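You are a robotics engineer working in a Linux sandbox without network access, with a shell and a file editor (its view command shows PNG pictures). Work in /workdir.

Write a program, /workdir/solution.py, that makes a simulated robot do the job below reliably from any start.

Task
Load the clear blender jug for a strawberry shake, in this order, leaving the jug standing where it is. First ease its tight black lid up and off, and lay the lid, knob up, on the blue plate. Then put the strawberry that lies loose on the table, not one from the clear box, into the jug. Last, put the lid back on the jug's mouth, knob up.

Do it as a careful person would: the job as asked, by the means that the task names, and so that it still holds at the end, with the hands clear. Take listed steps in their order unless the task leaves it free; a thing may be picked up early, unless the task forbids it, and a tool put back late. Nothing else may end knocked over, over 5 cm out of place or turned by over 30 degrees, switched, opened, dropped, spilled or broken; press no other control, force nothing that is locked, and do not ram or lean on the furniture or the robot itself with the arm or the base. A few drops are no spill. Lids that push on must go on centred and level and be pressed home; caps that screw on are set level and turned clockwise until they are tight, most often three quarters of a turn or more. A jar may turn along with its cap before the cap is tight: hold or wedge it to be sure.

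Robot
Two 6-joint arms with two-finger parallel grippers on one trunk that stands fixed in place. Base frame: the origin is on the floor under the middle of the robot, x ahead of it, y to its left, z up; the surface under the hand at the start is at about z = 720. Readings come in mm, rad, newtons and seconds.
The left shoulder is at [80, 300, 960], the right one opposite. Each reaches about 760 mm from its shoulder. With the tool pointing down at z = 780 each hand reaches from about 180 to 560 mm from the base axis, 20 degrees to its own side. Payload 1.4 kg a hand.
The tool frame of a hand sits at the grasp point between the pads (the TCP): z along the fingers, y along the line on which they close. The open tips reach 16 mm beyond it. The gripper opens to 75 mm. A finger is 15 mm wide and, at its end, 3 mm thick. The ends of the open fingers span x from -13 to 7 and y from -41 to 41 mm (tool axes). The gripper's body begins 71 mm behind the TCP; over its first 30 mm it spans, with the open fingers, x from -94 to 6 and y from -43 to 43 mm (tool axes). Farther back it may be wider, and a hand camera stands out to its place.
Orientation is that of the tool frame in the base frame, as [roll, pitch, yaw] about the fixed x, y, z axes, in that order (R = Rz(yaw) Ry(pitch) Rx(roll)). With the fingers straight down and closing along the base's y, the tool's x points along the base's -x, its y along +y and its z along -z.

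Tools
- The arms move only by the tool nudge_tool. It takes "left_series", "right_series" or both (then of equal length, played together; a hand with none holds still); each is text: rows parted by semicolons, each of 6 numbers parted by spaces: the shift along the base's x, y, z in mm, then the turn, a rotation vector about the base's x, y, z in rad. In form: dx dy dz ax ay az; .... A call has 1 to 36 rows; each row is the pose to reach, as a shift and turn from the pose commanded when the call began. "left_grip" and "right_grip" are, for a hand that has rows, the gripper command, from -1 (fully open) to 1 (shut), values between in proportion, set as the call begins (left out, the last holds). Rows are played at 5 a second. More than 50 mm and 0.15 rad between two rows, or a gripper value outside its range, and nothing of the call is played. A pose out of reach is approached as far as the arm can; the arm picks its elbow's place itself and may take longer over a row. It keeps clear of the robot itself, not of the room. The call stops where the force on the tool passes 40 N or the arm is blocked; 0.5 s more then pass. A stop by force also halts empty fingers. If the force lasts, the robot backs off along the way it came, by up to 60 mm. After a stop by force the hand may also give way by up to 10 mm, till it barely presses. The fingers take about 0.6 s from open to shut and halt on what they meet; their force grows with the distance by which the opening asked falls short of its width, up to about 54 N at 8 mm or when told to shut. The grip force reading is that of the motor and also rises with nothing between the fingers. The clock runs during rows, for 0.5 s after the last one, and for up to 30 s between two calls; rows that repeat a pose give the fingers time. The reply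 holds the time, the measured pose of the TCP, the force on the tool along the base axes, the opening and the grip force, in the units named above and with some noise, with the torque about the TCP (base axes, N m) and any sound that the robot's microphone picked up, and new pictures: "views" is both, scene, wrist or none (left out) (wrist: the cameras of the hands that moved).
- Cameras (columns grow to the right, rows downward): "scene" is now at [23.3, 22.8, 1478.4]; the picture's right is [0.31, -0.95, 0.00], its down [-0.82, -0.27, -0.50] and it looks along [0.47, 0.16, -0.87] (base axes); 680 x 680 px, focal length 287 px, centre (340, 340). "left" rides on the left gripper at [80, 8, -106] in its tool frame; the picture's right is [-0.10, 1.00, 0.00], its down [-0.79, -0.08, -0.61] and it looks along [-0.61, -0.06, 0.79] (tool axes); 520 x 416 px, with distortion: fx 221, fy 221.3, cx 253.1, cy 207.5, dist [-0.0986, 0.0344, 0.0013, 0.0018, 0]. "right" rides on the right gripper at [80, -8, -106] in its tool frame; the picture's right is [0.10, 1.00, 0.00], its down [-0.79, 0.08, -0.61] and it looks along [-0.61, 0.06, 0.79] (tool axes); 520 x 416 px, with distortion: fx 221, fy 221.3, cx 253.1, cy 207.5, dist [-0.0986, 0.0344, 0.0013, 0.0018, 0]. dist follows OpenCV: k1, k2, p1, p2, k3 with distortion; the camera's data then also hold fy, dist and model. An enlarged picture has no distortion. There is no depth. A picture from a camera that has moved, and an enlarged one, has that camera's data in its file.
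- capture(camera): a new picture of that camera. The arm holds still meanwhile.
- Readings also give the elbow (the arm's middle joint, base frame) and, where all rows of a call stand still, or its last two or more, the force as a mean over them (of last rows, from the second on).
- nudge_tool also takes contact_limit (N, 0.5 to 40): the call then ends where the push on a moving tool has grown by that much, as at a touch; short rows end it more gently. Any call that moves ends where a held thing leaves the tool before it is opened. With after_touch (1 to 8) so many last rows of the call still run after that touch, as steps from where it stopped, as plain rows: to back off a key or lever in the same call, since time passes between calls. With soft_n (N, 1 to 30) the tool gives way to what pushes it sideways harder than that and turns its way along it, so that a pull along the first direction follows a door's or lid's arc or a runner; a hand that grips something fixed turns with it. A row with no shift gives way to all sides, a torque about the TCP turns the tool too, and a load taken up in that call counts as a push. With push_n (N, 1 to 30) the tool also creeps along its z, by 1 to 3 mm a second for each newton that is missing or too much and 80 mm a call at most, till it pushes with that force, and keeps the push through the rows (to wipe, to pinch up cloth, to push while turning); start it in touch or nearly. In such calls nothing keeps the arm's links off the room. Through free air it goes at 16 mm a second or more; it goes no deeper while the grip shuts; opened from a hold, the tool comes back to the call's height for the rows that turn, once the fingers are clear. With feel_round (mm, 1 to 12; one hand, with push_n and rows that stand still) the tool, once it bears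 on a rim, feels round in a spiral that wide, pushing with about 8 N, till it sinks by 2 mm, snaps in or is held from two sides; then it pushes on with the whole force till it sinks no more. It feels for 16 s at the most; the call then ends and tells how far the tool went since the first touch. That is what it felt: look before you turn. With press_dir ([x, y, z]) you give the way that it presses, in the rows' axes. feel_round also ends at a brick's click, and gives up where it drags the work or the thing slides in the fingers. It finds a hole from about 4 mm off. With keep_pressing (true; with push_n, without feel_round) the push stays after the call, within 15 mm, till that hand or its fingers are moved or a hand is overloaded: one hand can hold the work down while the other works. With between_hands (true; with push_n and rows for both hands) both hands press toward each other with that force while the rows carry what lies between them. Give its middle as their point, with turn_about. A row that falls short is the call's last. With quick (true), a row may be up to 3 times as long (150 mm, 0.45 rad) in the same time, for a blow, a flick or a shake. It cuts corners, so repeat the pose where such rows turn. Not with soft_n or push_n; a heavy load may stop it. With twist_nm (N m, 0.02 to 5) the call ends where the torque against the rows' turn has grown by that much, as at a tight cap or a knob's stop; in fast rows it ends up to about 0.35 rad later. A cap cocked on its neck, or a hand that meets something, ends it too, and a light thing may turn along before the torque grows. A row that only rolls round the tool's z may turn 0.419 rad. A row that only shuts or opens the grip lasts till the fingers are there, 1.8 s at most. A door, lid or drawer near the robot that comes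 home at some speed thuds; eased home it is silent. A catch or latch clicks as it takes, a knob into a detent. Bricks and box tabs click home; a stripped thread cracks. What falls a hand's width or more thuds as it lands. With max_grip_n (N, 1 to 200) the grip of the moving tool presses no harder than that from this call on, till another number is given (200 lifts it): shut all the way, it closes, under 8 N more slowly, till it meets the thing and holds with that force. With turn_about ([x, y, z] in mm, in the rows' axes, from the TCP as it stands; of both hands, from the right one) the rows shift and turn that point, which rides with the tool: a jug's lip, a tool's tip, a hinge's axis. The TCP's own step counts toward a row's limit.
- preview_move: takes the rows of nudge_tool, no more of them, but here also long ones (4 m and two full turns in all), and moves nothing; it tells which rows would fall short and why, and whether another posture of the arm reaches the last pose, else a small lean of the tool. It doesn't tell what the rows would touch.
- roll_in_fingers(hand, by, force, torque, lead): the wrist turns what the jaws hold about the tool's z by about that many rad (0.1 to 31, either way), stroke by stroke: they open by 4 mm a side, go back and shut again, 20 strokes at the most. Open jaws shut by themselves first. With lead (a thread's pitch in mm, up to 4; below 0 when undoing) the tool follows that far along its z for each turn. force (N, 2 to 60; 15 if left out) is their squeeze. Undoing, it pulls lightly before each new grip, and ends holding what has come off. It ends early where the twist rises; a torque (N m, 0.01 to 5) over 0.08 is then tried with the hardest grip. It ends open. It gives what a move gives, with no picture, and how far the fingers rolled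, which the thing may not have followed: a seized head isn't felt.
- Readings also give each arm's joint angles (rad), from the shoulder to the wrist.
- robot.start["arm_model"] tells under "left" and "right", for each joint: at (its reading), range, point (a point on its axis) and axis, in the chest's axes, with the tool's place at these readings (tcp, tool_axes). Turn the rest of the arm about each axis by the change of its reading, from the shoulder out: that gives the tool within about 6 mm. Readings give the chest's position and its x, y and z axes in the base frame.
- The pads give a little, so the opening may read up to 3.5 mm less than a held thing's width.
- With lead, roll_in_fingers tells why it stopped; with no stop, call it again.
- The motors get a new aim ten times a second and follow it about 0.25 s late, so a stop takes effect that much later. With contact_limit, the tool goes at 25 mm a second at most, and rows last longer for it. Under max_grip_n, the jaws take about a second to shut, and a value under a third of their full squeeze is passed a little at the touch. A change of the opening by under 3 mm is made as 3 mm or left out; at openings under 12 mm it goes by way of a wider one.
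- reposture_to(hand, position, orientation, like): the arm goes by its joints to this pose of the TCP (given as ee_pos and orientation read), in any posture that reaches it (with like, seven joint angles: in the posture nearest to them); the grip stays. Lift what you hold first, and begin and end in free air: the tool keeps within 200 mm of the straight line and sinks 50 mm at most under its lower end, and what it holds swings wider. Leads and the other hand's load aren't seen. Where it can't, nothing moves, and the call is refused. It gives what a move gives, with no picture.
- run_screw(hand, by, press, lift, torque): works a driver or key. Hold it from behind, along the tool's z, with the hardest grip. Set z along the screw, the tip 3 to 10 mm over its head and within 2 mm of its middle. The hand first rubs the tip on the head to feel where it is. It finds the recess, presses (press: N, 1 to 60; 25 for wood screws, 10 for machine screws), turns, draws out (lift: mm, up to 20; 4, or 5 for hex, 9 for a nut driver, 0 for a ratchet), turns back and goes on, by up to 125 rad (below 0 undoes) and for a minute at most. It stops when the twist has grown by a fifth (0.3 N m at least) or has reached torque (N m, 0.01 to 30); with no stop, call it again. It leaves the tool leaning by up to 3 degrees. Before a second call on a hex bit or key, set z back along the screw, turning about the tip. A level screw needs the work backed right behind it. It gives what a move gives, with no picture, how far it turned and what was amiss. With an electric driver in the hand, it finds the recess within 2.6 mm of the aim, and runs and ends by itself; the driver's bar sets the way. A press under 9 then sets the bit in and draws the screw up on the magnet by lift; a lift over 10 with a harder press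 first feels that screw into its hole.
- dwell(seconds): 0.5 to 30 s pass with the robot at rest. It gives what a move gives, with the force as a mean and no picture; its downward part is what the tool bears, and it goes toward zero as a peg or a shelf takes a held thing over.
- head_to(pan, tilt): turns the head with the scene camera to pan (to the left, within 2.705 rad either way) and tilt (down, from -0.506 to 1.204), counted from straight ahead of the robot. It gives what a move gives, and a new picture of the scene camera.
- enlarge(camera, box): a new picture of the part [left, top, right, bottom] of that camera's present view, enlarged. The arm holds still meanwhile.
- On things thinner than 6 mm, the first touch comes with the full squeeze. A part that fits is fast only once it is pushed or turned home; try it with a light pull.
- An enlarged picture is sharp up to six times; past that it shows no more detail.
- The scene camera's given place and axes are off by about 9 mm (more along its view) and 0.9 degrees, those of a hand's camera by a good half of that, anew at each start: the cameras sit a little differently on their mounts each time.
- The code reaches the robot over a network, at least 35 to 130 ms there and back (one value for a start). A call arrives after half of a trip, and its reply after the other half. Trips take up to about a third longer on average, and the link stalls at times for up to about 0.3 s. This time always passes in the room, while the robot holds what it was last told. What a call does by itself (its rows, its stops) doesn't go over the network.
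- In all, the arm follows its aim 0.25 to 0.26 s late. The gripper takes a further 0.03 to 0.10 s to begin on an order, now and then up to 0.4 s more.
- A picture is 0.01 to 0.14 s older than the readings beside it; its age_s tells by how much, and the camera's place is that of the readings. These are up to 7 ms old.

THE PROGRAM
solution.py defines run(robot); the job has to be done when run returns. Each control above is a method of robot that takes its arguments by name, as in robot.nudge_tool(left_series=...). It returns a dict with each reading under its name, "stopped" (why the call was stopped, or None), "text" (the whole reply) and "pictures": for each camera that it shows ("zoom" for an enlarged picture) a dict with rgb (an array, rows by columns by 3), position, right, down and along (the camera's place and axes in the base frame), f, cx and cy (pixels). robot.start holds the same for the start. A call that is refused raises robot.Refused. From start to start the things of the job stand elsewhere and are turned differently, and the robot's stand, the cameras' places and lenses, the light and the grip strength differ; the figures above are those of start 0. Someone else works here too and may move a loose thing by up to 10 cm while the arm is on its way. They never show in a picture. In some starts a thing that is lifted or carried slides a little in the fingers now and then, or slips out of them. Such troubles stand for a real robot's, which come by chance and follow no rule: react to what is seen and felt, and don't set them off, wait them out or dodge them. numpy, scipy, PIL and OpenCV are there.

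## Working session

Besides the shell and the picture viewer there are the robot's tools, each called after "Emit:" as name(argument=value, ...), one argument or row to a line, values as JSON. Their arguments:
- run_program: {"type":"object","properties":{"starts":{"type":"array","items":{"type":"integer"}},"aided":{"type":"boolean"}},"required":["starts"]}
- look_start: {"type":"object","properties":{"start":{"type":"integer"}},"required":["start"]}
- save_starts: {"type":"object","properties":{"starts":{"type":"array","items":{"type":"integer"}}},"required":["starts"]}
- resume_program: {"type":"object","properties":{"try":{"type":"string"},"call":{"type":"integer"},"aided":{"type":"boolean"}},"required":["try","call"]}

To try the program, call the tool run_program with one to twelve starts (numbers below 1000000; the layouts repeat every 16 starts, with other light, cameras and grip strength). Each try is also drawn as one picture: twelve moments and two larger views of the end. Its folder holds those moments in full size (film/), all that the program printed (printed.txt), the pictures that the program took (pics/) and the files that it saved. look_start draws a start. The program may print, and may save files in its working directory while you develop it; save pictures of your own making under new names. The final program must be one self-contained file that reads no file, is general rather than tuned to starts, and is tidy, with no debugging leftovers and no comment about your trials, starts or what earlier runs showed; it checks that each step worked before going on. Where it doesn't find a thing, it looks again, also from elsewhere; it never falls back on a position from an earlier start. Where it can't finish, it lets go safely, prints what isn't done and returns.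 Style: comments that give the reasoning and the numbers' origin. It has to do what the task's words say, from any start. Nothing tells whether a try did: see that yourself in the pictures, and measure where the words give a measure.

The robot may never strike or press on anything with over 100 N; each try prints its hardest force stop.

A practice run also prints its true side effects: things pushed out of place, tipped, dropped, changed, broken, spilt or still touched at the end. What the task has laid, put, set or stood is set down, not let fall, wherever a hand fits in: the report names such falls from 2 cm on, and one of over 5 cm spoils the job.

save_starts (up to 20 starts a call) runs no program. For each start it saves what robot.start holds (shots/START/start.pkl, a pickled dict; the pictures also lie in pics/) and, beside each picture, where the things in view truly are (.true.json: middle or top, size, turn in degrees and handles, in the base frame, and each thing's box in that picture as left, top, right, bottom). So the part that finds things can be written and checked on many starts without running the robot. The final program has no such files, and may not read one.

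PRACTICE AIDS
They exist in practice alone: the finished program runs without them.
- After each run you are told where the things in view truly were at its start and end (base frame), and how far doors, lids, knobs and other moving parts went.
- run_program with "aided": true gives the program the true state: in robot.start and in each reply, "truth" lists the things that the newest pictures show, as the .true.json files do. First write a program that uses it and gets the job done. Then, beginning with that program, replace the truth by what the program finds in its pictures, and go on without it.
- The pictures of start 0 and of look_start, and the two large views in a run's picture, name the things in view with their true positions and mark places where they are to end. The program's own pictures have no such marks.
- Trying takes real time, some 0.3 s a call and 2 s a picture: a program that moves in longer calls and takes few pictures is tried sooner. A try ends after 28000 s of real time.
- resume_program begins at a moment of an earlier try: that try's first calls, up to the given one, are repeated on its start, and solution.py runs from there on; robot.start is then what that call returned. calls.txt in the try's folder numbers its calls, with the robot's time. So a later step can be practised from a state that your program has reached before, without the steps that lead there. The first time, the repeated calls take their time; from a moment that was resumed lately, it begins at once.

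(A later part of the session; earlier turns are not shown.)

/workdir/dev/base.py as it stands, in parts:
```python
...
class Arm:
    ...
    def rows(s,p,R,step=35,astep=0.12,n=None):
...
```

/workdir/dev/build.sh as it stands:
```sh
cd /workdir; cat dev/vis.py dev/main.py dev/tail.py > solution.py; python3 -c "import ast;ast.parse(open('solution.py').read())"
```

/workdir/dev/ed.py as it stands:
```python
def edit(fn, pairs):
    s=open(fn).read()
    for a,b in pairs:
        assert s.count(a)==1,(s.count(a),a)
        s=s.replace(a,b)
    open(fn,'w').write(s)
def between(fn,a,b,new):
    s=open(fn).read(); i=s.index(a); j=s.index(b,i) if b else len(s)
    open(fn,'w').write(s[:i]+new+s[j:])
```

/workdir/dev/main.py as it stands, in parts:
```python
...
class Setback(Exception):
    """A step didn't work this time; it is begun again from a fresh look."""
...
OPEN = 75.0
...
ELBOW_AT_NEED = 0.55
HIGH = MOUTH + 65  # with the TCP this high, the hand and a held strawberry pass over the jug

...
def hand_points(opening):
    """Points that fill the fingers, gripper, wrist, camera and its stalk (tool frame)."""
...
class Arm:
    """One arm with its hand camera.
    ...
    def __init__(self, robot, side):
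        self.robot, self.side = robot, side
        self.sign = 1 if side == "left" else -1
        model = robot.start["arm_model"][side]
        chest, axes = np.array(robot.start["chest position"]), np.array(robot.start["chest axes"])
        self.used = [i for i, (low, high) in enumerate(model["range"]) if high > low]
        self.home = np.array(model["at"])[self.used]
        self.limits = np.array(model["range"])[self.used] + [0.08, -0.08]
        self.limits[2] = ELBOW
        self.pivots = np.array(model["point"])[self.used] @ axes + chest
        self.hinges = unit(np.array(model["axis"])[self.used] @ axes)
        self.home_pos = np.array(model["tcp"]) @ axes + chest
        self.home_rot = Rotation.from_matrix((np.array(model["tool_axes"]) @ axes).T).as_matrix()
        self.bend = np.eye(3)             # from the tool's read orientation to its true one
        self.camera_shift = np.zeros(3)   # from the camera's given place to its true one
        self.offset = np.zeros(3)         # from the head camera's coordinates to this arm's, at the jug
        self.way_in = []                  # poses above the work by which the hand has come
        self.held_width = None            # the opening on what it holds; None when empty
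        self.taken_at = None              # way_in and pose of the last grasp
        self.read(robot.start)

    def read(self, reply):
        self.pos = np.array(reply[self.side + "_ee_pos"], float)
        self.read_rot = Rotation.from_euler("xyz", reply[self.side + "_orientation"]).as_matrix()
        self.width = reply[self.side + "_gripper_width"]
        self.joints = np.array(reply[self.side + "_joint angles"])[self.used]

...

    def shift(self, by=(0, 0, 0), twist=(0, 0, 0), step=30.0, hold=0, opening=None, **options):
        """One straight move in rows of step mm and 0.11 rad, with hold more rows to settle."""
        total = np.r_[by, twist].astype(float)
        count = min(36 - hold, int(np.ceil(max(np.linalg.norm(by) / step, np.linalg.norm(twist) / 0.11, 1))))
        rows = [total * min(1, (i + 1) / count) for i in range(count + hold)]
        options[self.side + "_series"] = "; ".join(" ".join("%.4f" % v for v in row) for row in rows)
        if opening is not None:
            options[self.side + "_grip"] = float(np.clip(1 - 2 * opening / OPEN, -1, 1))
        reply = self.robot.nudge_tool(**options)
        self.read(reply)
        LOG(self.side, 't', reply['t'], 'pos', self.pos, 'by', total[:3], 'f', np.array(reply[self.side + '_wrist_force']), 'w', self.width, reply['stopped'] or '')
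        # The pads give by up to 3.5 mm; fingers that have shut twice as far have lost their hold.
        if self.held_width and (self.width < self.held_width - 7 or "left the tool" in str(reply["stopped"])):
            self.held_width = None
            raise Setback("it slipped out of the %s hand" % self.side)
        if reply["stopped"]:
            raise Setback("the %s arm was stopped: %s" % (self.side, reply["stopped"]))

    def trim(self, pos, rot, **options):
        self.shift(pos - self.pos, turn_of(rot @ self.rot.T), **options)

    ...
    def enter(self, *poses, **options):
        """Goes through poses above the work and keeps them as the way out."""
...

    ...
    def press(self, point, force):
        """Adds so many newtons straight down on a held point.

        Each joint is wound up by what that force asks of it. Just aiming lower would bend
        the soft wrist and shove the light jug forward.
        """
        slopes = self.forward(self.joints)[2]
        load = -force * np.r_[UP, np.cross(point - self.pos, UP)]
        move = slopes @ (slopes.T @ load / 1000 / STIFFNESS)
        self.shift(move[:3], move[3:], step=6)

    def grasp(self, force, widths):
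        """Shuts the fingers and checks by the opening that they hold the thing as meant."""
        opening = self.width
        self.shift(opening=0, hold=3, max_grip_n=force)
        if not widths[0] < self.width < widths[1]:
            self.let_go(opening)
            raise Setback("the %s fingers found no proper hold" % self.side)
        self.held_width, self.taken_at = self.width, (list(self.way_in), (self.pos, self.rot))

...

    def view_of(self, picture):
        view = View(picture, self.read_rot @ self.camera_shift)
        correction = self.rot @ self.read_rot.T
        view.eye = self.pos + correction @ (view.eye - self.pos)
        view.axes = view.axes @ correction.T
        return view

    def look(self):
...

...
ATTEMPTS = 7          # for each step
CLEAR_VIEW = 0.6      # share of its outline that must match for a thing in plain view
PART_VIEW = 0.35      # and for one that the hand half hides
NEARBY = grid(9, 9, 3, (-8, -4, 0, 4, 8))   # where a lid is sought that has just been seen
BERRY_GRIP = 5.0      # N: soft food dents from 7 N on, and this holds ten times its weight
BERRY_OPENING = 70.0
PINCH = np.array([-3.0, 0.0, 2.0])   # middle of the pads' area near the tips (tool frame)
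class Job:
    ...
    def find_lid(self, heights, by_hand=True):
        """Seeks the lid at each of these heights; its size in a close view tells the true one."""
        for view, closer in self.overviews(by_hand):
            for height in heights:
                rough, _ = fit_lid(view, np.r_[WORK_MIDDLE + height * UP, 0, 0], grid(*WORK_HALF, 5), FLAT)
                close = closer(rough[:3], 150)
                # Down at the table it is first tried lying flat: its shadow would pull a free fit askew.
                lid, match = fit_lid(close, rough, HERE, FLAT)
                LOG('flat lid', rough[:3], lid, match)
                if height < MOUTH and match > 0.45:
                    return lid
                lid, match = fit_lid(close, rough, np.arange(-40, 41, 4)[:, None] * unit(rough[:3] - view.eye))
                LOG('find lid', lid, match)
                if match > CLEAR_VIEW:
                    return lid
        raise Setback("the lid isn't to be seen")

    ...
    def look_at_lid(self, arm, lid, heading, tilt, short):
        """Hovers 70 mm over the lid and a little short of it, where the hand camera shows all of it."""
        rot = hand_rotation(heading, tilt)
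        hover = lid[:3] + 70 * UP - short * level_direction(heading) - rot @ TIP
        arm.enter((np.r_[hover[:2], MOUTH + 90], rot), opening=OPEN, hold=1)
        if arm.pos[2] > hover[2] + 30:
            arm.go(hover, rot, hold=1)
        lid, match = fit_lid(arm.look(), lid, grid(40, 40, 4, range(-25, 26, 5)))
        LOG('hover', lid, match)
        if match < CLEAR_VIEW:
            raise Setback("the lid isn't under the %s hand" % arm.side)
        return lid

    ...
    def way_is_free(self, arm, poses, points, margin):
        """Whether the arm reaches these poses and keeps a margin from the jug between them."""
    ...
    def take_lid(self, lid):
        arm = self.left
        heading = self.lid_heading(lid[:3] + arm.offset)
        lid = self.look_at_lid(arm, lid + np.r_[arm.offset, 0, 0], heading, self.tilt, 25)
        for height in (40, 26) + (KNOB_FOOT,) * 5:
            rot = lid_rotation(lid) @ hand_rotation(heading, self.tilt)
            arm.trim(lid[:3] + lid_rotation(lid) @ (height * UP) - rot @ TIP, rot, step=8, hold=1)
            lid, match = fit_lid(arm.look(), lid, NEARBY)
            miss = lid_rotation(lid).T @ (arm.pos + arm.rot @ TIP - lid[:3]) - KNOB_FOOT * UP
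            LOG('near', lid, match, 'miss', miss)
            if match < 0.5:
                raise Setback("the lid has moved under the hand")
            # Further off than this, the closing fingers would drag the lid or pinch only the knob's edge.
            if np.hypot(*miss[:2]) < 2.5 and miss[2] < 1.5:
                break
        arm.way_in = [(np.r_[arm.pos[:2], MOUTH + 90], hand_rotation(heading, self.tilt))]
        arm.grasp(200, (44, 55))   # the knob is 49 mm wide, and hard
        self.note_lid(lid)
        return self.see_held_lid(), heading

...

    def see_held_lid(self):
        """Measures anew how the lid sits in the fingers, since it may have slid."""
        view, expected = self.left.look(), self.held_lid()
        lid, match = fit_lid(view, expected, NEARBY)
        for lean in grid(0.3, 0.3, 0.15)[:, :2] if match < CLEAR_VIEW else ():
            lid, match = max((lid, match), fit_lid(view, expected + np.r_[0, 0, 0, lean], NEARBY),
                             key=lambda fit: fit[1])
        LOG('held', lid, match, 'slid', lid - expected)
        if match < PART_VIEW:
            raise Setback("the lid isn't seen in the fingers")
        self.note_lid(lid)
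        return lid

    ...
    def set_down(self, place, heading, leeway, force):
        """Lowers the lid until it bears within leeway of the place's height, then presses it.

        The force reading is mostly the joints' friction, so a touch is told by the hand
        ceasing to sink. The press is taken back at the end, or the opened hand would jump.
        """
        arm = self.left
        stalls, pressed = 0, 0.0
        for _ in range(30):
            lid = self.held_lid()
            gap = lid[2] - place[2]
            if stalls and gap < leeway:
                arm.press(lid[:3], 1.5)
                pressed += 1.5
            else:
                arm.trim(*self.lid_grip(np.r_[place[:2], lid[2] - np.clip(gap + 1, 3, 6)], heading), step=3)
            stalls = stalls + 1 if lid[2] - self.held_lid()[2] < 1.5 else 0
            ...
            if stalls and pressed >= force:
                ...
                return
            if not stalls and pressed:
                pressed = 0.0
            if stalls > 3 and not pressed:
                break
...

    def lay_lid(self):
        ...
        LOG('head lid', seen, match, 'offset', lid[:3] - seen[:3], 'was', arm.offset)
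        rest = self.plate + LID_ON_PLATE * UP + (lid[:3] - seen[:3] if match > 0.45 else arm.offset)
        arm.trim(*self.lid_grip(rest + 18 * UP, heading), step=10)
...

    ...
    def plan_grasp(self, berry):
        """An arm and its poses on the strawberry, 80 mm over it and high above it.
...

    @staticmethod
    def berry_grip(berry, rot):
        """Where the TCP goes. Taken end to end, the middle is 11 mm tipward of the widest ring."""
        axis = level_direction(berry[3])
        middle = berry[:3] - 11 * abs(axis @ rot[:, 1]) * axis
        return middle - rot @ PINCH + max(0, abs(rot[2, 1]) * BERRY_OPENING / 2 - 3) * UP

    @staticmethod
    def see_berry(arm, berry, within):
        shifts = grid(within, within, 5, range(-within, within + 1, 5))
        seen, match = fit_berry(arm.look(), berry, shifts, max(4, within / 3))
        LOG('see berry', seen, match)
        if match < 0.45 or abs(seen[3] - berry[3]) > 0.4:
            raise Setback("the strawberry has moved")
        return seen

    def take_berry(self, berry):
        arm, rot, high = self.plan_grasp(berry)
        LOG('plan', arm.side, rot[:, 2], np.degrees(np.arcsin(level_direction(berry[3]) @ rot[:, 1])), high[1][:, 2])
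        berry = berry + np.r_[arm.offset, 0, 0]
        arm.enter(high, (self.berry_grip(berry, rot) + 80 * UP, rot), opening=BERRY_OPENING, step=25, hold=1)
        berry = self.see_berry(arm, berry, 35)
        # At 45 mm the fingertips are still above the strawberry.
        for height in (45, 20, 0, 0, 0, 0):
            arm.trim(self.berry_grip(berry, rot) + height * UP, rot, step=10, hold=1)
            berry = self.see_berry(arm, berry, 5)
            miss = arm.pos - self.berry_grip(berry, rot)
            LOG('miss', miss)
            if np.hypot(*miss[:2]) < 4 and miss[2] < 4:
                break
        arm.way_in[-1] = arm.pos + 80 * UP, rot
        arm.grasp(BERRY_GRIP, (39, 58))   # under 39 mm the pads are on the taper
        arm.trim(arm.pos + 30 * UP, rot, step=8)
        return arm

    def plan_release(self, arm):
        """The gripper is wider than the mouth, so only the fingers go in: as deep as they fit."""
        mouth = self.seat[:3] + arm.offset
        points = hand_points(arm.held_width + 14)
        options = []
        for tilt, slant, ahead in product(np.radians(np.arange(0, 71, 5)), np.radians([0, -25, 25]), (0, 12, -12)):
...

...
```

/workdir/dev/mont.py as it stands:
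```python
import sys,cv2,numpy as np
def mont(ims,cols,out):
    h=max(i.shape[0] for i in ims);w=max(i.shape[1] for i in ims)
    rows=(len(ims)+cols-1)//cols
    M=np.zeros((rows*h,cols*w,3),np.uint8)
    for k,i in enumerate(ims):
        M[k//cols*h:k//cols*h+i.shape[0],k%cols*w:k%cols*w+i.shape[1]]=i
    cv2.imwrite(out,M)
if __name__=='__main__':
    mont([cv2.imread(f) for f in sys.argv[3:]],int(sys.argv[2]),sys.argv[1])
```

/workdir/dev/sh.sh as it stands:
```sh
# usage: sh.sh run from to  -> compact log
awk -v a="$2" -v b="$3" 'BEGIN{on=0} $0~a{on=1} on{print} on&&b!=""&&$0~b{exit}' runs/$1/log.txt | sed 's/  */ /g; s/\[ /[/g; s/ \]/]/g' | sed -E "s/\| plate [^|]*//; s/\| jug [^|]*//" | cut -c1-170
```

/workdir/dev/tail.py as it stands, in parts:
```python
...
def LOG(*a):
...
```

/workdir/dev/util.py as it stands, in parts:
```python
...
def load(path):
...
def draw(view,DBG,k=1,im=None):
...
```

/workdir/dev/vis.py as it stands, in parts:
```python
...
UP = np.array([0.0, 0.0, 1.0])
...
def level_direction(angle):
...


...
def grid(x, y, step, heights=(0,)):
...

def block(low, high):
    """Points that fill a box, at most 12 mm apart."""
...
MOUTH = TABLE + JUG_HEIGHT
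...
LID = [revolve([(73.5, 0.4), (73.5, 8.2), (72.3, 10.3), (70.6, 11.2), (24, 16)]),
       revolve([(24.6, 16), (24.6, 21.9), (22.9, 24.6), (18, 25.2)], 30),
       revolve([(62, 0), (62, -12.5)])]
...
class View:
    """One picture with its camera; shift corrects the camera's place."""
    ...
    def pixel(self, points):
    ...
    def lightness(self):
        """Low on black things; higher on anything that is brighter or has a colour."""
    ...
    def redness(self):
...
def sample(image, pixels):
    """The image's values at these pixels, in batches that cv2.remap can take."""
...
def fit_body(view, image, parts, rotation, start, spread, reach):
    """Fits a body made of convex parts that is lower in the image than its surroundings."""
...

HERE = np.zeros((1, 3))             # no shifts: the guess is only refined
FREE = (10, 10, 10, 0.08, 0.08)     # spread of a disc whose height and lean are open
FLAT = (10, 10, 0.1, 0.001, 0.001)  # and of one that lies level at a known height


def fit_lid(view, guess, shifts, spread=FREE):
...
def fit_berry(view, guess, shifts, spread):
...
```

```bash
cd /workdir && cat dev/util.py dev/t2.py | head -70; for s in 18 23 26; do echo == $s; awk '/^in jug [01]\.[2-9]/{on=1} on' runs/016_start$s/log.txt | grep -E "capture left|^(hover|near|held|SETBACK)" | cut -c1-90 | head -12;  ls runs/016_start$s/pics | grep left.png | tr '\n' ' '; done
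```

```text
import json,cv2,numpy as np,pickle,glob
from mont import mont
np.set_printoptions(precision=2, suppress=True, linewidth=170)
def load(path):
    path=path.replace('.png','')
    d=json.load(open(path+'.json')); d['rgb']=cv2.imread(path+'.png')[:,:,::-1].copy(); return d
def start(s): return pickle.load(open(f'/workdir/shots/{s}/start.pkl','rb'))
def true(s,cam='scene'): return {t['name']:t for t in json.load(open(f'/workdir/shots/{s}/pics/000_{cam}.true.json'))['things']}
def draw(view,DBG,k=1,im=None):
    if im is None: im=cv2.resize(view.rgb[:,:,::-1],None,fx=k,fy=k,interpolation=cv2.INTER_CUBIC)
    for p,a in zip(DBG['px'],DBG['agree']):
        cv2.circle(im,tuple(np.round(((p+.5)*k-.5)*16).astype(int).tolist()),16,(0,255,0) if a else (0,0,255),-1,cv2.LINE_AA,4)
    return im
from util import *
exec(open('vis.py').read()); exec(open('main.py').read())
import re
def LOG(*a): pass
def fit_foot(view, guess, across):
    image=view.lightness()
    toward=np.arctan2(*(view.eye-guess)[1::-1])+np.radians(np.linspace(-80,80,50))
    out=np.c_[np.cos(toward),np.sin(toward),0*toward]
    places=guess+grid(across,across,2)
    band=np.maximum(*[sample(image,view.pixel(places[:,None]+51*out+h*UP)) for h in (4,12)])
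    beyond=sample(image,view.pixel(places[:,None]+54*out))
    dark=np.clip((np.percentile(image,2)+0.8-band)/0.5,0,1)
    score=(np.clip((beyond-band)/0.3,0,1)*dark).mean(1)
    def place(v): return 51*out+[v[0],v[1],guess[2]]
    def outline(v):
        px=view.pixel(place(v)); n=unit(np.gradient(px,axis=0))[:,::-1]*[1,-1]
        return place,n*np.sign(np.sum(n*(px-px.mean(0))))
    v,ag=fit_edges(view,image,outline,places[np.argmax(score),:2],[5,5],(5,4,3,2),0.1)
    return np.r_[v,guess[2]],ag,score.max()
HANDLE=np.array([[r,0,z] for r,z in [(76,177),(86,177),(96,176),(105,168),(108,155),(107,140),(106,125),(105,110),(103,97),(95,86),(84,83),(74,83)]],float)
def find_handle(view,foot):
    yaws=np.radians(np.arange(0,360,3)); dark=-cv2.GaussianBlur(view.lightness(),(0,0),5)
    sc=np.array([sample(dark,view.pixel(foot+HANDLE@turn(y*UP).T)[None]).mean() for y in yaws])
    k=np.argmax(cv2.GaussianBlur(np.tile(sc,3)[None],(0,0),1.0)[0,120:240])
    far=np.abs((yaws-yaws[k]+np.pi)%(2*np.pi)-np.pi)>0.5
    return yaws[k],sc[k],sc[far].max()
ims=[]
for d in sorted(glob.glob('../runs/01[01]_start*')):
    s=int(d.split('start')[1]); txt=open(d+('/log.txt' if '011' in d else '/printed.txt')).read()
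    seat=np.array(re.search(r'seat \[(.*?)\]',txt).group(1).split(),float)
    zs=sorted(glob.glob(d+'/pics/*zoom.png')); zs=[zs[i] for i in ((0,2,5,6) if '011' in d else (0,1,2))]
    print(d[8:],'true yaw',true(s)['blender jug']['yaw'],end=': ')
    for i,z in enumerate(zs):
        v=View(load(z),(0,0,925-seat[2])); g=np.r_[seat[:2],720]
        f,ag,sc=fit_foot(v,g,12 if i==0 else 100); y,s1,s2=find_handle(v,g)
        print((f-g)[:2],'%.2f %.2f'%(ag,sc),'h%d %.2f/%.2f |'%(np.degrees(y),s1,s2) if ('011' in d and i==1) else '|',end=' ')
        if i==1:
            im=draw(v,DBG)
            for p in v.pixel(g+HANDLE@turn(y*UP).T): cv2.circle(im,tuple(p.astype(int).tolist()),2,(0,255,255),-1)
            ims.append(im[130:,100:600])
    print()
mont(ims,5,'m.png')
== 18
  #99 capture left | lid [527, 426, 746] t0 y-50 | plate [529, 426, 730] t0 y124 | strawbe
hover [527.3 428.8 745.7] [ 0.3 -0.1] 0.72
  #101 capture left | lid [527, 426, 746] t0 y-50 | plate [529, 426, 730] t0 y124 | strawb
near [527.3 428.3 746. ] [0.3 0.9] 0.69 miss [-5.7 -0.6 19.5]
  #103 capture left | lid [527, 426, 746] t0 y-50 | plate [529, 426, 730] t0 y124 | strawb
near [526.9 428.3 746.3] [0.2 1. ] 0.68 miss [ 1.3  0.1 10.5]
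  #105 capture left | lid [527, 426, 746] t0 y-50 | plate [529, 426, 730] t0 y124 | strawb
near [525.7 428.  744.6] [0.2 3.4] 0.52 miss [0.2 0.6 0.6]
  #107 capture left | lid [528, 425, 746] t0 y-50 | plate [529, 426, 730] t0 y124 | strawb
held [526.  420.2 744. ] [-5.4  4.1] 0.57 slid [ 0.2 -7.8 -0.6] [-5.6  0.7]
SETBACK it slipped out of the left hand
  #119 capture left | lid [526, 425, 746] t0 y-50 | plate [529, 426, 730] t0 y124 | strawb
000_left.png 019_left.png 032_left.png 034_left.png 036_left.png 038_left.png 041_left.png 043_left.png 056_left.png 115_left.png 118_left.png 120_left.png 122_left.png 124_left.png 138_left.png 141_left.png 143_left.png 145_left.png 147_left.png 157_left.png 159_left.png 182_left.png 184_left.png == 23
  #95 capture left | lid [463, 308, 746] t0 y32 | plate [463, 307, 730] t0 y-32 | strawber
hover [464.9 308.8 740. ] [0.7 1.4] 0.83
  #97 capture left | lid [463, 308, 746] t0 y32 | plate [463, 307, 730] t0 y-32 | strawber
near [464.7 308.5 740.6] [0.7 1.8] 0.62 miss [-5.8 -1.5 16.7]
  #99 capture left | lid [463, 308, 746] t0 y32 | plate [463, 307, 730] t0 y-32 | strawber
near [463.7 309.7 740.5] [0.6 1. ] 0.61 miss [ 2.7 -1.8 12.3]
  #101 capture left | lid [463, 308, 746] t0 y32 | plate [463, 307, 730] t0 y-32 | strawbe
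near [461.4 309.6 740.7] [ 1.5 -2.2] 0.54 miss [ 8.7 -0.8  1.5]
  #103 capture left | lid [463, 308, 746] t0 y32 | plate [463, 307, 730] t0 y-32 | strawbe
near [460.8 310.4 741.1] [ 0.2 -2.4] 0.61 miss [-1.4 -0.3 -1.9]
  #105 capture left | lid [462, 309, 746] t0 y32 | plate [463, 307, 730] t0 y-32 | strawbe
held [459.5 312.  741. ] [-0.3 -3.1] 0.64 slid [-1.3  1.6 -0.2] [-0.5 -0.6]
000_left.png 018_left.png 027_left.png 030_left.png 032_left.png 034_left.png 036_left.png 039_left.png 051_left.png 111_left.png 114_left.png 116_left.png 118_left.png 121_left.png 123_left.png 130_left.png 132_left.png == 26
  #196 capture left | lid [473, 285, 746] t0 y-150 | plate [476, 287, 730] t0 y-155 | stra
hover [474.8 285.8 737.2] [ 0.9 -0.7] 0.57
SETBACK the lid isn't under the left hand
  #205 capture left | lid [473, 285, 746] t0 y-150 | plate [476, 287, 730] t0 y-155 | stra
hover [474.1 285.1 737. ] [ 0.9 -0.5] 0.58
SETBACK the lid isn't under the left hand
  #214 capture left | lid [473, 285, 746] t0 y-150 | plate [476, 287, 730] t0 y-155 | stra
hover [474.3 286.2 737.5] [ 0.9 -0.3] 0.55
SETBACK the lid isn't under the left hand
  #223 capture left | lid [473, 285, 746] t0 y-150 | plate [476, 287, 730] t0 y-155 | stra
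hover [474.6 284.5 737.4] [ 1.  -0.7] 0.59
SETBACK the lid isn't under the left hand
000_left.png 017_left.png 028_left.png 030_left.png 032_left.png 035_left.png 037_left.png 051_left.png 222_left.png 231_left.png 240_left.png 249_left.png 258_left.png 267_left.png 276_left.png 
```

```bash
cd /workdir/dev && cat > t4.py <<'E'
from util import *
exec(open('vis.py').read())
DBG={}
def LOG_OUTLINE(p,a): DBG['px']=p; DBG['agree']=a
ims=[]
for run,pic,g in (('016_start18','115',[527,428,746]),('016_start18','122',[527,428,746]),('016_start18','124',[527,428,746]),('016_start23','121',[462,310,741]),('016_start26','222',[474,285,737]),('016_start23','111',[464,309,740])):
    v=View(load(f'../runs/{run}/pics/{pic}_left'))
    lid,m=fit_lid(v,np.r_[g,0,0].astype(float),grid(20,20,4,range(-16,17,4)))
    lid,m=fit_body(v,v.lightness(),LID,lid_rotation,lid,FREE,4)
    print(run,pic,lid[:3],np.degrees(lid[3:]),m)
    v.rgb=(255*(v.rgb/255.)**0.6).astype(np.uint8)
    ims.append(draw(v,DBG,1.3)[:420])
mont(ims,2,'m.png')
E
python3 t4.py
```

```text
016_start18 115 [541.67 423.95 744.25] [-1.88 -3.34] 0.723404255319149
016_start18 122 [536.52 425.61 741.58] [-1.87  0.42] 0.5137614678899083
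016_start18 124 [537.84 425.56 743.29] [-1.86 -1.99] 0.5391304347826087
016_start23 121 [471.24 310.15 738.9 ] [ 1.76 -1.96] 0.5825242718446602
016_start26 222 [491.01 284.41 738.56] [ 2.94 -1.56] 0.5913978494623656
016_start23 111 [475.41 310.26 738.03] [1.74 0.39] 0.8152173913043478
```

View /workdir/dev/m.png

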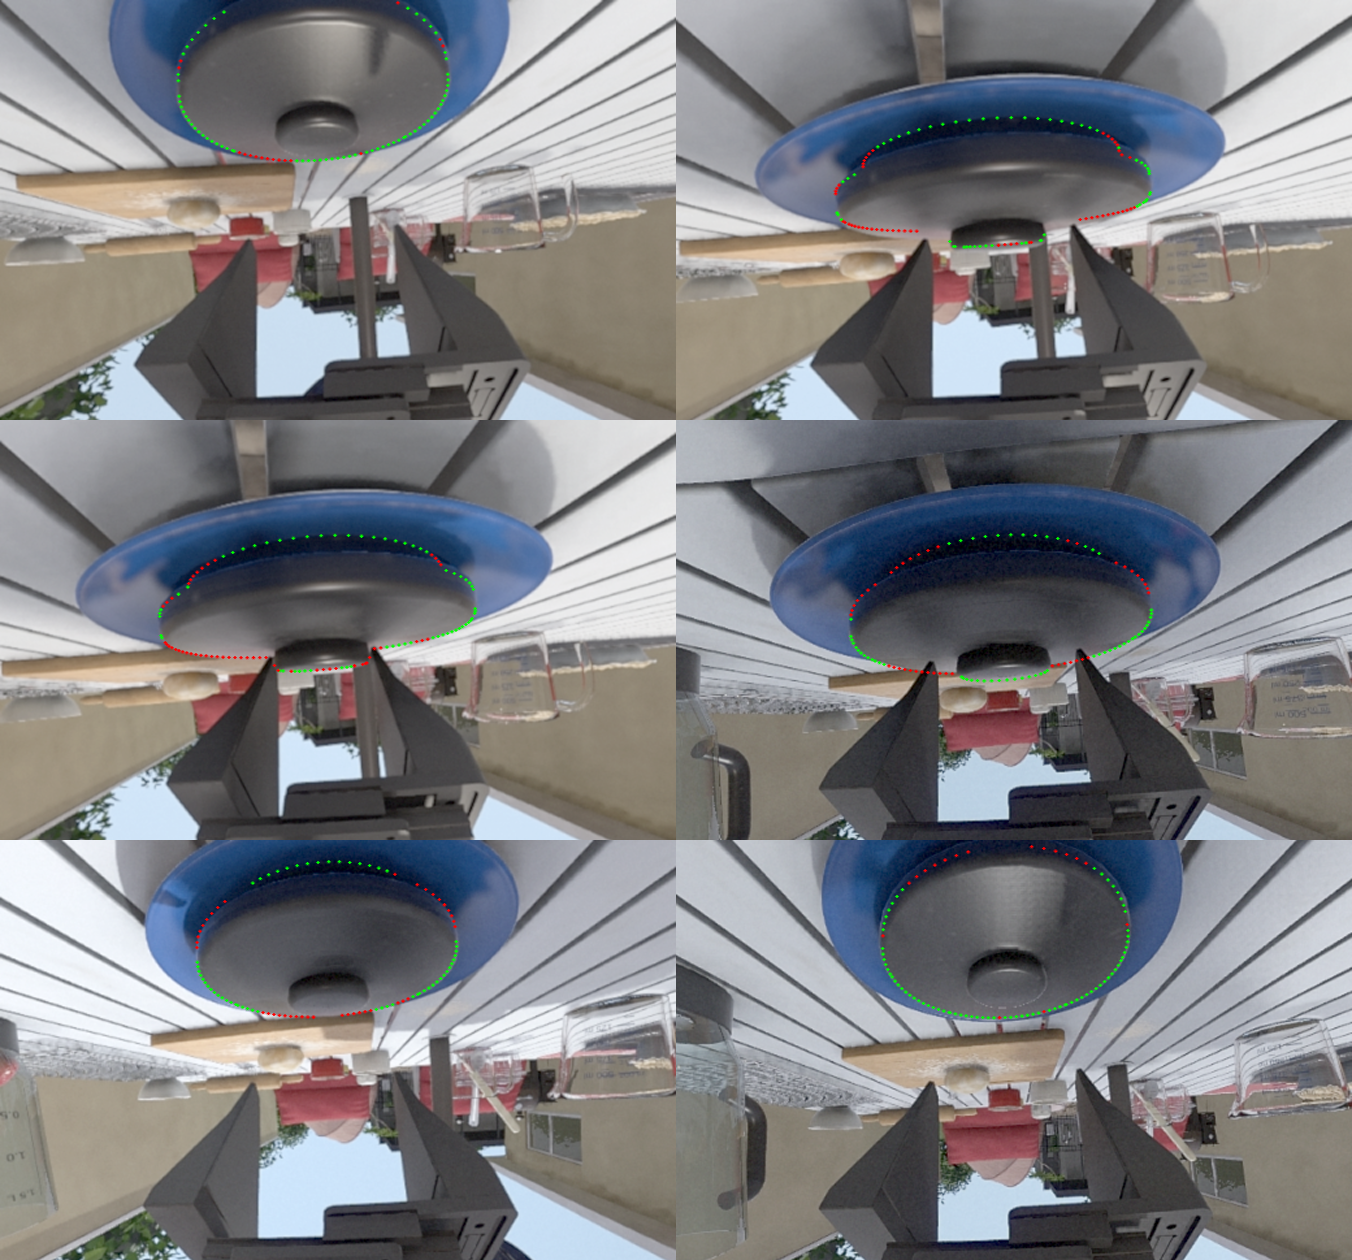

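```bash
cd /workdir && grep -n SETBACK runs/016_start18/log.txt; awk '/^release miss/{on=1} on' runs/016_start18/log.txt | sed 's/  */ /g; s/\[ /[/g; s/ \]/]/g' | sed -E "s/\| plate [^|]*//; s/\| strawberry [^|]*//" | cut -c1-150 | sed -n '18,32p;62,125p'; cat dev/t.py
```

```text
169:SETBACK it slipped out of the left hand
237:SETBACK the left arm was stopped: stopped in row 3 (left hand): the arm was blocked; the commanded pose is now the measured one
left t 116.40 pos [514. 425.2 797.8] by [17.6 4.8 -37.9] f [-4. -1.4 1.8] w 74.90 
 #101 capture left | lid [527, 426, 746] t0 y-50 | jug [630, 25, 823] t0 y-90
near [527.3 428.3 746.] [0.3 0.9] 0.69 miss [-5.7 -0.6 19.5]
left t 117.90 pos [520.6 425.9 789.] by [5.7 0.5 -9.5] f [-2.6 -0.3 -0.7] w 74.90 
 #103 capture left | lid [527, 426, 746] t0 y-50 | jug [630, 25, 823] t0 y-90
near [526.9 428.3 746.3] [0.2 1.] 0.68 miss [1.3 0.1 10.5]
left t 119.20 pos [519. 426.2 777.5] by [-1.4 0. -10.4] f [-3.1 0. 3.1] w 74.90 
 #105 capture left | lid [527, 426, 746] t0 y-50 | jug [630, 25, 823] t0 y-90
near [525.7 428. 744.6] [0.2 3.4] 0.52 miss [0.2 0.6 0.6]
left t 121.00 pos [520.4 425.9 777.6] by [0. 0. 0.] f [-2. 0.3 2.4] w 50.90 
 #107 capture left | lid [528, 425, 746] t0 y-50 | jug [630, 25, 823] t0 y-90
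held [526. 420.2 744.] [-5.4 4.1] 0.57 slid [0.2 -7.8 -0.6] [-5.6 0.7]
left t 135.60 pos [517.8 422.2 783.7] by [-2.4 -3.1 9.9] f [2.2 0.3 0.5] w 50.90 
left t 136.80 pos [515.3 422.2 786.2] by [0.2 0.6 10.] f [3.4 1. -4.2] w 50.90 
left t 137.90 pos [519.4 424.2 800.8] by [2.7 0.6 9.9] f [0.7 1. -1.2] w 14.20 stopped in row 3 (left hand): the held thing left the tool; the command
left t 176.10 pos [523.2 425.5 1013.2] by [0.6 0.1 212.3] f [0.2 -0.6 -5.] w 50.90 
left t 179.20 pos [619.4 54.7 1033.2] by [95.7 -375.5 8.] f [-11.5 4.8 -5.7] w 50.90 
left t 180.00 pos [618.7 49.9 1020.1] by [-0.5 -4.7 -12.] f [-4.7 2.8 -2.3] w 50.90 
 #135 capture left | lid [629, 51, 985] t1 y-89 | jug [630, 25, 823] t0 y-90
held [625.6 46.4 986.] [-0.3 -0.8] 0.82 slid [-0.8 -0.1 -0.8] [-0.3 -0.9]
left t 181.50 pos [619.5 49.8 1003.6] by [1.6 0.1 -21.] f [3.9 -3.3 3.1] w 50.90 
 #137 capture left | lid [630, 51, 968] t1 y-89 | jug [630, 25, 823] t0 y-90
held [626.2 46.4 969.4] [0.1 -0.4] 0.77 slid [0. -0. -0.] [0. 0.]
 #138 enlarge scene | lid [630, 51, 968] t1 y-89 | jug [630, 25, 823] t0 y-90
foot [0.1 0.1 0.] 0.92 0.92
left t 183.00 pos [620.1 49.9 996.7] by [0.8 0.3 -6.] f [1.1 0.7 -0.1] w 50.90 
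lower [-0.3 -0. 29.6] [0.3 0.1] 0.00
left t 184.20 pos [621.9 50.5 991.5] by [0.2 0.2 -6.] f [8.3 -4.5 2.3] w 50.90 
lower [1.7 0.4 24.4] [-0. -0.2] 0.00
left t 185.40 pos [620.3 49.6 982.4] by [-1.6 -0.4 -6.] f [2.8 -1.1 0.4] w 50.90 
lower [-0.2 -0.4 15.3] [0.2 0.3] 0.00
left t 186.50 pos [620.1 49.7 976.] by [0. 0.5 -6.] f [3.6 -1.8 0.9] w 50.90 
lower [-0.4 -0.3 8.9] [0.2 0.3] 0.00
left t 187.70 pos [620.8 49. 968.8] by [0.2 0.4 -6.] f [6.4 -2.2 1.9] w 50.90 
lower [0.5 -1.1 1.7] [-0.1 -0.1] 0.00
left t 188.70 pos [621.9 48.9 969.3] by [-0.5 1.1 -3.] f [6.4 -2.8 2.4] w 50.90 
lower [2. -1.5 2.3] [-0.4 -0.8] 0.00
left t 189.80 pos [621.6 49.4 967.8] by [-5.6 2.6 -15.1] f [-2.8 1.3 0.4] w 50.90 
lower [1.7 -1. 0.8] [-0.6 -0.7] 1.50
left t 191.00 pos [621.3 49.9 967.1] by [-5.6 2.6 -15.1] f [3. -0.8 2.8] w 50.90 
lower [1.3 -0.6 0.1] [-0.8 -0.5] 3.00
left t 192.10 pos [620.4 49.5 965.4] by [-5.6 2.6 -15.1] f [2.7 -0.1 4.6] w 50.90 
lower [0.2 -1. -1.6] [-0.7 -0.1] 4.50
left t 193.10 pos [620.6 49.9 965.] by [-0.1 0.6 -2.9] f [-6.1 2.4 3.9] w 50.90 
lower [0.3 -0.5 -2.1] [-0.6 0.] 0.00
left t 194.20 pos [620.6 49. 964.1] by [-5.6 2.6 -14.9] f [-8.7 4.2 4.4] w 50.90 
lower [0.2 -1.4 -3.] [-0.5 0.2] 1.50
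left t 195.40 pos [621.3 48.1 963.3] by [-5.7 2.6 -14.9] f [-4.2 1.4 9.] w 50.90 
lower [0.7 -2.1 -3.8] [-0.3 0.4] 3.00
left t 196.60 pos [623. 48.1 962.9] by [-5.6 2.6 -14.8] f [-4.4 2.1 10.] w 50.90 
lower [2.1 -2. -4.3] [-0.1 0.9] 4.50
left t 197.70 pos [623.3 47.8 962.2] by [-5.6 2.6 -14.8] f [-6.9 3.9 10.6] w 50.90 
lower [2.4 -2.3 -5.] [0.1 1.] 6.00
left t 199.40 pos [626.1 46.7 968.] by [-5.6 2.6 -14.7] f [-1.1 -0.2 2.3] w 50.90 stopped in row 3 (left hand): the arm was blocked; the commanded pos
SETBACK the left arm was stopped: stopped in row 3 (left hand): the arm was blocked; the commanded pose is now the measured one
left t 200.50 pos [615.2 52.6 992.8] by [-7.2 3.3 53.2] f [-3.5 1.7 -4.4] w 50.90 
left t 201.50 pos [619.7 49.6 1021.9] by [3.7 -2.6 28.4] f [-5.3 2.3 -5.1] w 50.90 
right t 202.30 pos [260. -400.5 1015.7] by [-0.2 0.3 -4.9] f [-0.3 0.5 1.2] w 74.70 
left t 203.20 pos [619.2 48.9 1027.2] by [0.6 0.5 0.2] f [-7.8 5.1 -5.7] w 50.90 
 #158 capture left | lid [630, 50, 991] t1 y-89 | jug [631, 25, 823] t0 y-90
held [626.3 45.6 993.1] [-0.2 -0.4] 0.82 slid [0. 0.3 0.1] [0.1 0.4]
left t 205.00 pos [619.9 50.1 998.8] by [0.8 1. -28.2] f [5.7 -2.9 0.9] w 50.70 
 #160 capture left | lid [629, 51, 962] t1 y-89 | jug [631, 25, 823] t0 y-90
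held [626.1 46.9 964.5] [0.2 0.3] 0.76 slid [-0.5 -0.1 -0.1] [0.1 0.1]
 #161 enlarge scene | lid [629, 51, 962] t1 y-89 | jug [631, 25, 823] t0 y-90
foot [1.1 -0.1 0.] 0.90 0.92
left t 206.50 pos [621.1 50.1 997.3] by [1.7 -0.2 -6.] f [1.5 -0.5 -0.6] w 50.70 
lower [-0.5 0.2 30.2] [0. 0.] 0.00
left t 207.60 pos [621.7 50.1 992.6] by [0.5 -0.2 -6.] f [2.8 -1.5 0.5] w 50.70 
lower [0.2 0.1 25.5] [-0.1 -0.2] 0.00
left t 208.60 pos [621.4 49.7 984.6] by [-0.1 -0.2 -6.] f [4.7 -2.1 1.2] w 50.70 
lower [-0.1 -0.2 17.5] [-0. -0.1] 0.00
left t 209.50 pos [621.3 50. 978.8] by [0.2 0.2 -6.] f [5.1 -1.6 1.1] w 50.70 
lower [-0.2 0.1 11.7] [-0. -0.1] 0.00
left t 210.50 pos [621.8 49.9 977.1] by [0.3 -0.1 -6.] f [1.9 -1.4 0.7] w 50.70 
lower [0.4 -0.1 10.] [-0.1 -0.2] 0.00
left t 211.40 pos [621.6 50.1 972.9] by [-0.2 0. -6.] f [1.7 -1.1 -0.6] w 50.70 
lower [0.2 0.1 5.8] [-0.1 -0.2] 0.00
left t 212.40 pos [621.7 49.8 970.6] by [-0. -0.2 -6.] f [-2.3 0. -1.4] w 50.70 
from util import *
import time
exec(open('vis.py').read()); exec(open('main.py').read())
def LOG(*a):
    if a[0]=='release': print('rel',np.round(a[1:]),end=' ')
def LOG_OUTLINE(*a): pass
class R: pass
rng=np.random.default_rng(0)
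for s in range(16):
    r=R(); r.start=start(s); J=Job(r); T=true(s)
    J.seat=np.r_[T['blender lid']['centre'][:2],925,0,0]; J.handle=HANDLE@turn(np.radians(T['blender jug']['yaw'])*UP).T
    print(s,end=' ')
    for a in J.arms: a.offset=np.array([10,0,5.]); a.bend=turn([0,-0.05,0])
    try:
        J.tilt=J.least_tilt(J.left,45,0); print('tilt',round(np.degrees(J.tilt)),round(np.degrees(J.least_tilt(J.right,36,60))),end=' ')
        for p in (J.seat[:3],np.r_[T['side plate']['centre'][:2],739]): print(round(np.degrees(J.lid_heading(p+J.left.offset)-J.left.heading_to(p))),end=' ')
        b=np.r_[T['strawberry']['centre'],np.radians(T['strawberry']['yaw']),0]; t=time.time()
        arm,rot,high=J.plan_grasp(b); print(arm.side,'lean',round(np.degrees(np.arccos(-rot[2,2]))),'skew',round(np.degrees(np.arcsin(level_direction(b[3])@rot[:,1]))),'%.1fs'%(time.time()-t),end=' ')
        arm.held_width=43; t=time.time(); J.plan_release(arm); print('%.1fs'%(time.time()-t))
    except Setback as e: print('SETBACK',e)
```

```bash
cd /workdir/dev && cp main.py old/main_016.py && cp vis.py old/vis_016.py && cat > e.py <<'E'
from ed import *
edit('vis.py',[('''FLAT = (10, 10, 0.1, 0.001, 0.001)  # and of one that lies level at a known height
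''','''AT_REST = (10, 10, 10, 0.003, 0.003)  # of one whose lean is known
FLAT = (10, 10, 0.1, 0.001, 0.001)    # and of one that lies level at a known height
'''),('''HERE = np.zeros((1, 3))             # no''','''HERE = np.zeros((1, 3))               # no'''),('''FREE = (10, 10, 10, 0.08, 0.08)     # spread''','''FREE = (10, 10, 10, 0.08, 0.08)       # spread''')])
edit('main.py',[
('''        self.held_width = None            # the opening on what it holds; None when empty
''','''        self.asked = OPEN                 # the opening last asked for
        self.held_width = None            # the opening on what it holds; None when empty
'''),
('''        self.width = reply[self.side + "_gripper_width"]
''','''        self.width, self.squeeze = reply[self.side + "_gripper_width"], reply[self.side + "_gripper_force"]
'''),
('''        self.shift(move[:3], move[3:], step=6)
''','''        height = self.pos[2]
        self.shift(move[:3], move[3:], step=6)
        return force * np.clip(1 - (self.pos[2] - height) / move[2], 0, 1)
'''),
('''        """Adds so many newtons straight down on a held point.
''','''        """Adds so many newtons straight down on a held point; returns what isn't lost by sinking.
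'''),
('''            if stalls and gap < leeway:
                arm.press(lid[:3], 1.5)
                pressed += 1.5
''','''            if stalls and gap < leeway:
                pressed += arm.press(lid[:3], 1.5)
'''),
('''            if not stalls and pressed:
                pressed = 0.0
''',''),
])
between('main.py','    def shift(self, by','    def trim(','''    def nudge(self, rows, opening=None):
        """Plays these rows and tells why they were stopped, if they were."""
        order = {self.side + "_series": "; ".join(" ".join("%.4f" % v for v in row) for row in rows)}
        if opening is not None:
            self.asked = min(opening, OPEN)
            order[self.side + "_grip"] = float(1 - 2 * self.asked / OPEN)
        reply = self.robot.nudge_tool(**order)
        self.read(reply)
        LOG(self.side, 't', reply['t'], 'pos', self.pos, 'by', rows[-1][:3], 'f', np.array(reply[self.side + '_wrist_force']), 'w', self.width, self.squeeze, reply['stopped'] or '')
        return reply["stopped"]

    def set_fingers(self, opening, rows=2):
        self.nudge(np.zeros((rows, 6)), opening)

    def shift(self, by=(0, 0, 0), twist=(0, 0, 0), step=30.0, hold=0, opening=None):
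        """One straight move in rows of step mm and 0.11 rad, with hold more rows to settle."""
        total = np.r_[by, twist].astype(float)
        count = min(36 - hold, int(np.ceil(max(np.linalg.norm(by) / step, np.linalg.norm(twist) / 0.11, 1))))
        stopped = self.nudge([total * min(1, (i + 1) / count) for i in range(count + hold)], opening)
        if self.held_width:
            self.check_hold(stopped)
        if stopped:
            raise Setback("the %s arm was stopped: %s" % (self.side, stopped))

    def check_hold(self, stopped):
        """Fingers that only pinch don't follow a thing that slides, so they are closed by a step."""
        if self.squeeze < 2 and self.asked > 0:
            self.set_fingers(self.asked - 3)
        elif "left the tool" in str(stopped):
            self.set_fingers(self.asked)
        # The pads give by up to 3.5 mm; fingers that have shut twice as far have lost their hold.
        if self.squeeze < 1 or self.width < self.held_width - 7:
            self.held_width = None
            raise Setback("it slipped out of the %s hand" % self.side)

''')
between('main.py','    def grasp(self','    def view_of(','''    def pinch(self, narrowest):
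        """Closes on a strawberry by the smallest steps that the gripper makes, 3 mm.

        A limit on the grip force is passed at the touch, which would bruise it. Its own give
        doses the force instead: 1.4 N for each mm that the opening asked falls short.
        """
        while self.squeeze < 1 and self.asked > narrowest:
            self.set_fingers(self.asked - 3)
        if 1 <= self.squeeze < BERRY_GRIP - 1:
            opening = self.asked - (BERRY_GRIP - self.squeeze) / 1.4
            self.set_fingers(self.asked + 3)
            self.set_fingers(opening)

    def grasp(self, widths, soft=False):
        """Closes the fingers and checks by opening and force that they hold the thing as meant."""
        opening = self.asked
        if soft:
            self.pinch(widths[0])
        else:
            self.set_fingers(0, rows=4)
        if self.squeeze < 2 or not widths[0] < self.width < widths[1]:
            self.let_go(opening)
            raise Setback("the %s fingers found no proper hold" % self.side)
        self.held_width, self.taken_at = self.width, (list(self.way_in), (self.pos, self.rot))

    def let_go(self, opening=OPEN):
        self.held_width = None
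        self.set_fingers(opening, rows=4)

''')
edit('main.py',[
('''BERRY_GRIP = 5.0      # N: soft food dents from 7 N on, and this holds ten times its weight
''',''),
('''HIGH = MOUTH + 65 ''','''BERRY_GRIP = 4.8   # soft food dents from 7 N on; this is ten times a strawberry's weight
HIGH = MOUTH + 65 '''),
('''CLEAR_VIEW = 0.6      # share of its outline that must match for a thing in plain view
PART_VIEW = 0.35      # and for one that the hand half hides
''','''CLEAR_VIEW = 0.6      # share of its outline that must match for a thing in plain view,
FAIR_VIEW = 0.45      # for one that is in shadow or mirrors what it lies on,
PART_VIEW = 0.33      # and for one that the hand half hides
'''),
('if height < MOUTH and match > 0.45:','if height < MOUTH and match > FAIR_VIEW:'),
('if match > 0.45 else arm.offset','if match > FAIR_VIEW else arm.offset'),
('''        LOG('hover', lid, match)
        if match < CLEAR_VIEW:''','''        LOG('hover', lid, match)
        if match < (CLEAR_VIEW if lid[2] > MOUTH - 50 else FAIR_VIEW):'''),
('lid, match = fit_lid(arm.look(), lid, NEARBY)\n','lid, match = fit_lid(arm.look(), lid, NEARBY, AT_REST)\n'),
('''            if match < 0.5:
                raise Setback("the lid has moved''','''            if match < PART_VIEW:
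                raise Setback("the lid has moved'''),
('arm.grasp(200, (44, 55)) ','arm.grasp((44, 55)) '),
('return self.see_held_lid(), heading','return self.see_held_lid(AT_REST), heading'),
('def see_held_lid(self):','def see_held_lid(self, spread=FREE):'),
('''        lid, match = fit_lid(view, expected, NEARBY)
        for lean in grid(0.3, 0.3, 0.15)[:, :2] if match < CLEAR_VIEW else ():''','''        lid, match = fit_lid(view, expected, NEARBY, spread)
        for lean in grid(0.3, 0.3, 0.15)[:, :2] if spread is FREE and match < CLEAR_VIEW else ():'''),
('arm.grasp(BERRY_GRIP, (39, 58))   # under 39 mm the pads are on the taper','arm.grasp((38, 58), soft=True)   # under 38 mm the pads are on the taper'),
])
between('main.py','    @staticmethod\n    def see_berry','    def plan_release','''    @staticmethod
    def find_berry_again(arm, berry):
        """The first look from the hand, whose readings may be a centimetre or two off."""
        seen, match = fit_berry(arm.look(), berry, grid(35, 35, 5, range(-35, 36, 5)), 12)
        LOG('see berry', seen, match)
        if match < FAIR_VIEW or abs(seen[3] - berry[3]) > 0.45:
            raise Setback("the strawberry has moved")
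        return np.r_[seen[:3], berry[3:]]

    @staticmethod
    def follow_berry(arm, berry):
        """In the hand's shadow the outline can be too dull to fit; a red middle then shows
        that the strawberry is still there."""
        view = arm.look()
        seen, match = fit_berry(view, berry, grid(5, 5, 5, (-5, 0, 5)), 4)
        LOG('see berry', seen, match)
        if match > CLEAR_VIEW:
            return np.r_[seen[:3], berry[3:]]
        if np.percentile(sample(view.redness(), view.pixel(berry[:3] + block([-9] * 3, [9] * 3))), 25) < 0.25:
            raise Setback("the strawberry has moved")
        return berry

    def take_berry(self, berry):
        arm, rot, high = self.plan_grasp(berry)
        LOG('plan', arm.side, rot[:, 2], np.degrees(np.arcsin(level_direction(berry[3]) @ rot[:, 1])), high[1][:, 2])
        berry = berry + np.r_[arm.offset, 0, 0]
        arm.enter(high, (self.berry_grip(berry, rot) + 80 * UP, rot), opening=BERRY_OPENING, step=25, hold=1)
        berry = self.find_berry_again(arm, berry)
        grip = self.berry_grip(berry, rot)
        if not self.way_is_free(arm, [(grip + 80 * UP, rot), (grip, rot)], hand_points(BERRY_OPENING), 6):
            raise Setback("the strawberry isn't where it was planned for")
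        # At 45 mm the fingertips are still above the strawberry.
        for height in (45, 20, 0, 0, 0, 0):
            arm.trim(self.berry_grip(berry, rot) + height * UP, rot, step=10, hold=1)
            berry = self.follow_berry(arm, berry)
            miss = arm.pos - self.berry_grip(berry, rot)
            LOG('miss', miss)
            if np.hypot(*miss[:2]) < 4 and miss[2] < 4:
                break
        arm.way_in[-1] = arm.pos + 80 * UP, rot
        arm.grasp((38, 58), soft=True)   # under 38 mm the pads are on the taper
        arm.trim(arm.pos + 30 * UP, rot, step=8)
        return arm

''')
E
python3 e.py && cd .. && sh dev/build.sh && grep -n "options" dev/main.py | head -20
```

```text
146:    def trim(self, pos, rot, **options):
147:        self.shift(pos - self.pos, turn_of(rot @ self.rot.T), **options)
149:    def go(self, pos, rot, **options):
152:            self.trim(pos, rot, **options)
158:    def enter(self, *poses, **options):
162:            self.go(*pose, **options)
609:        options = []
618:                            options.append((cost + (slope / 0.12) ** 2 + 8 * lean @ lean + 12 * (arm is self.left)
621:        for _, arm, rot in sorted(options, key=lambda option: option[0]):
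687:        options = []
693:                    options.append((depth, [(place - depth * UP, rot), (place + 55 * UP, rot)]))
695:        for _, poses in sorted(options, key=lambda option: -option[0]):
```

```bash
cd /workdir && cat > dev/exp2.py <<'E'

_press,_let=Arm.press,Arm.let_go
def _p(s,*a):
    if s.pos[2]>900: s.robot.capture(camera='left')
    return _press(s,*a)
def _l(s,*a):
    if s.pos[2]>900 and s.side=='left': s.robot.capture(camera='left')
    _let(s,*a)
    if s.pos[2]>900 and s.side=='left': s.robot.capture(camera='left')
Arm.press,Arm.let_go=_p,_l
E
cat dev/vis.py dev/main.py dev/exp2.py dev/tail.py > solution.py
```

```text
(no output)
```

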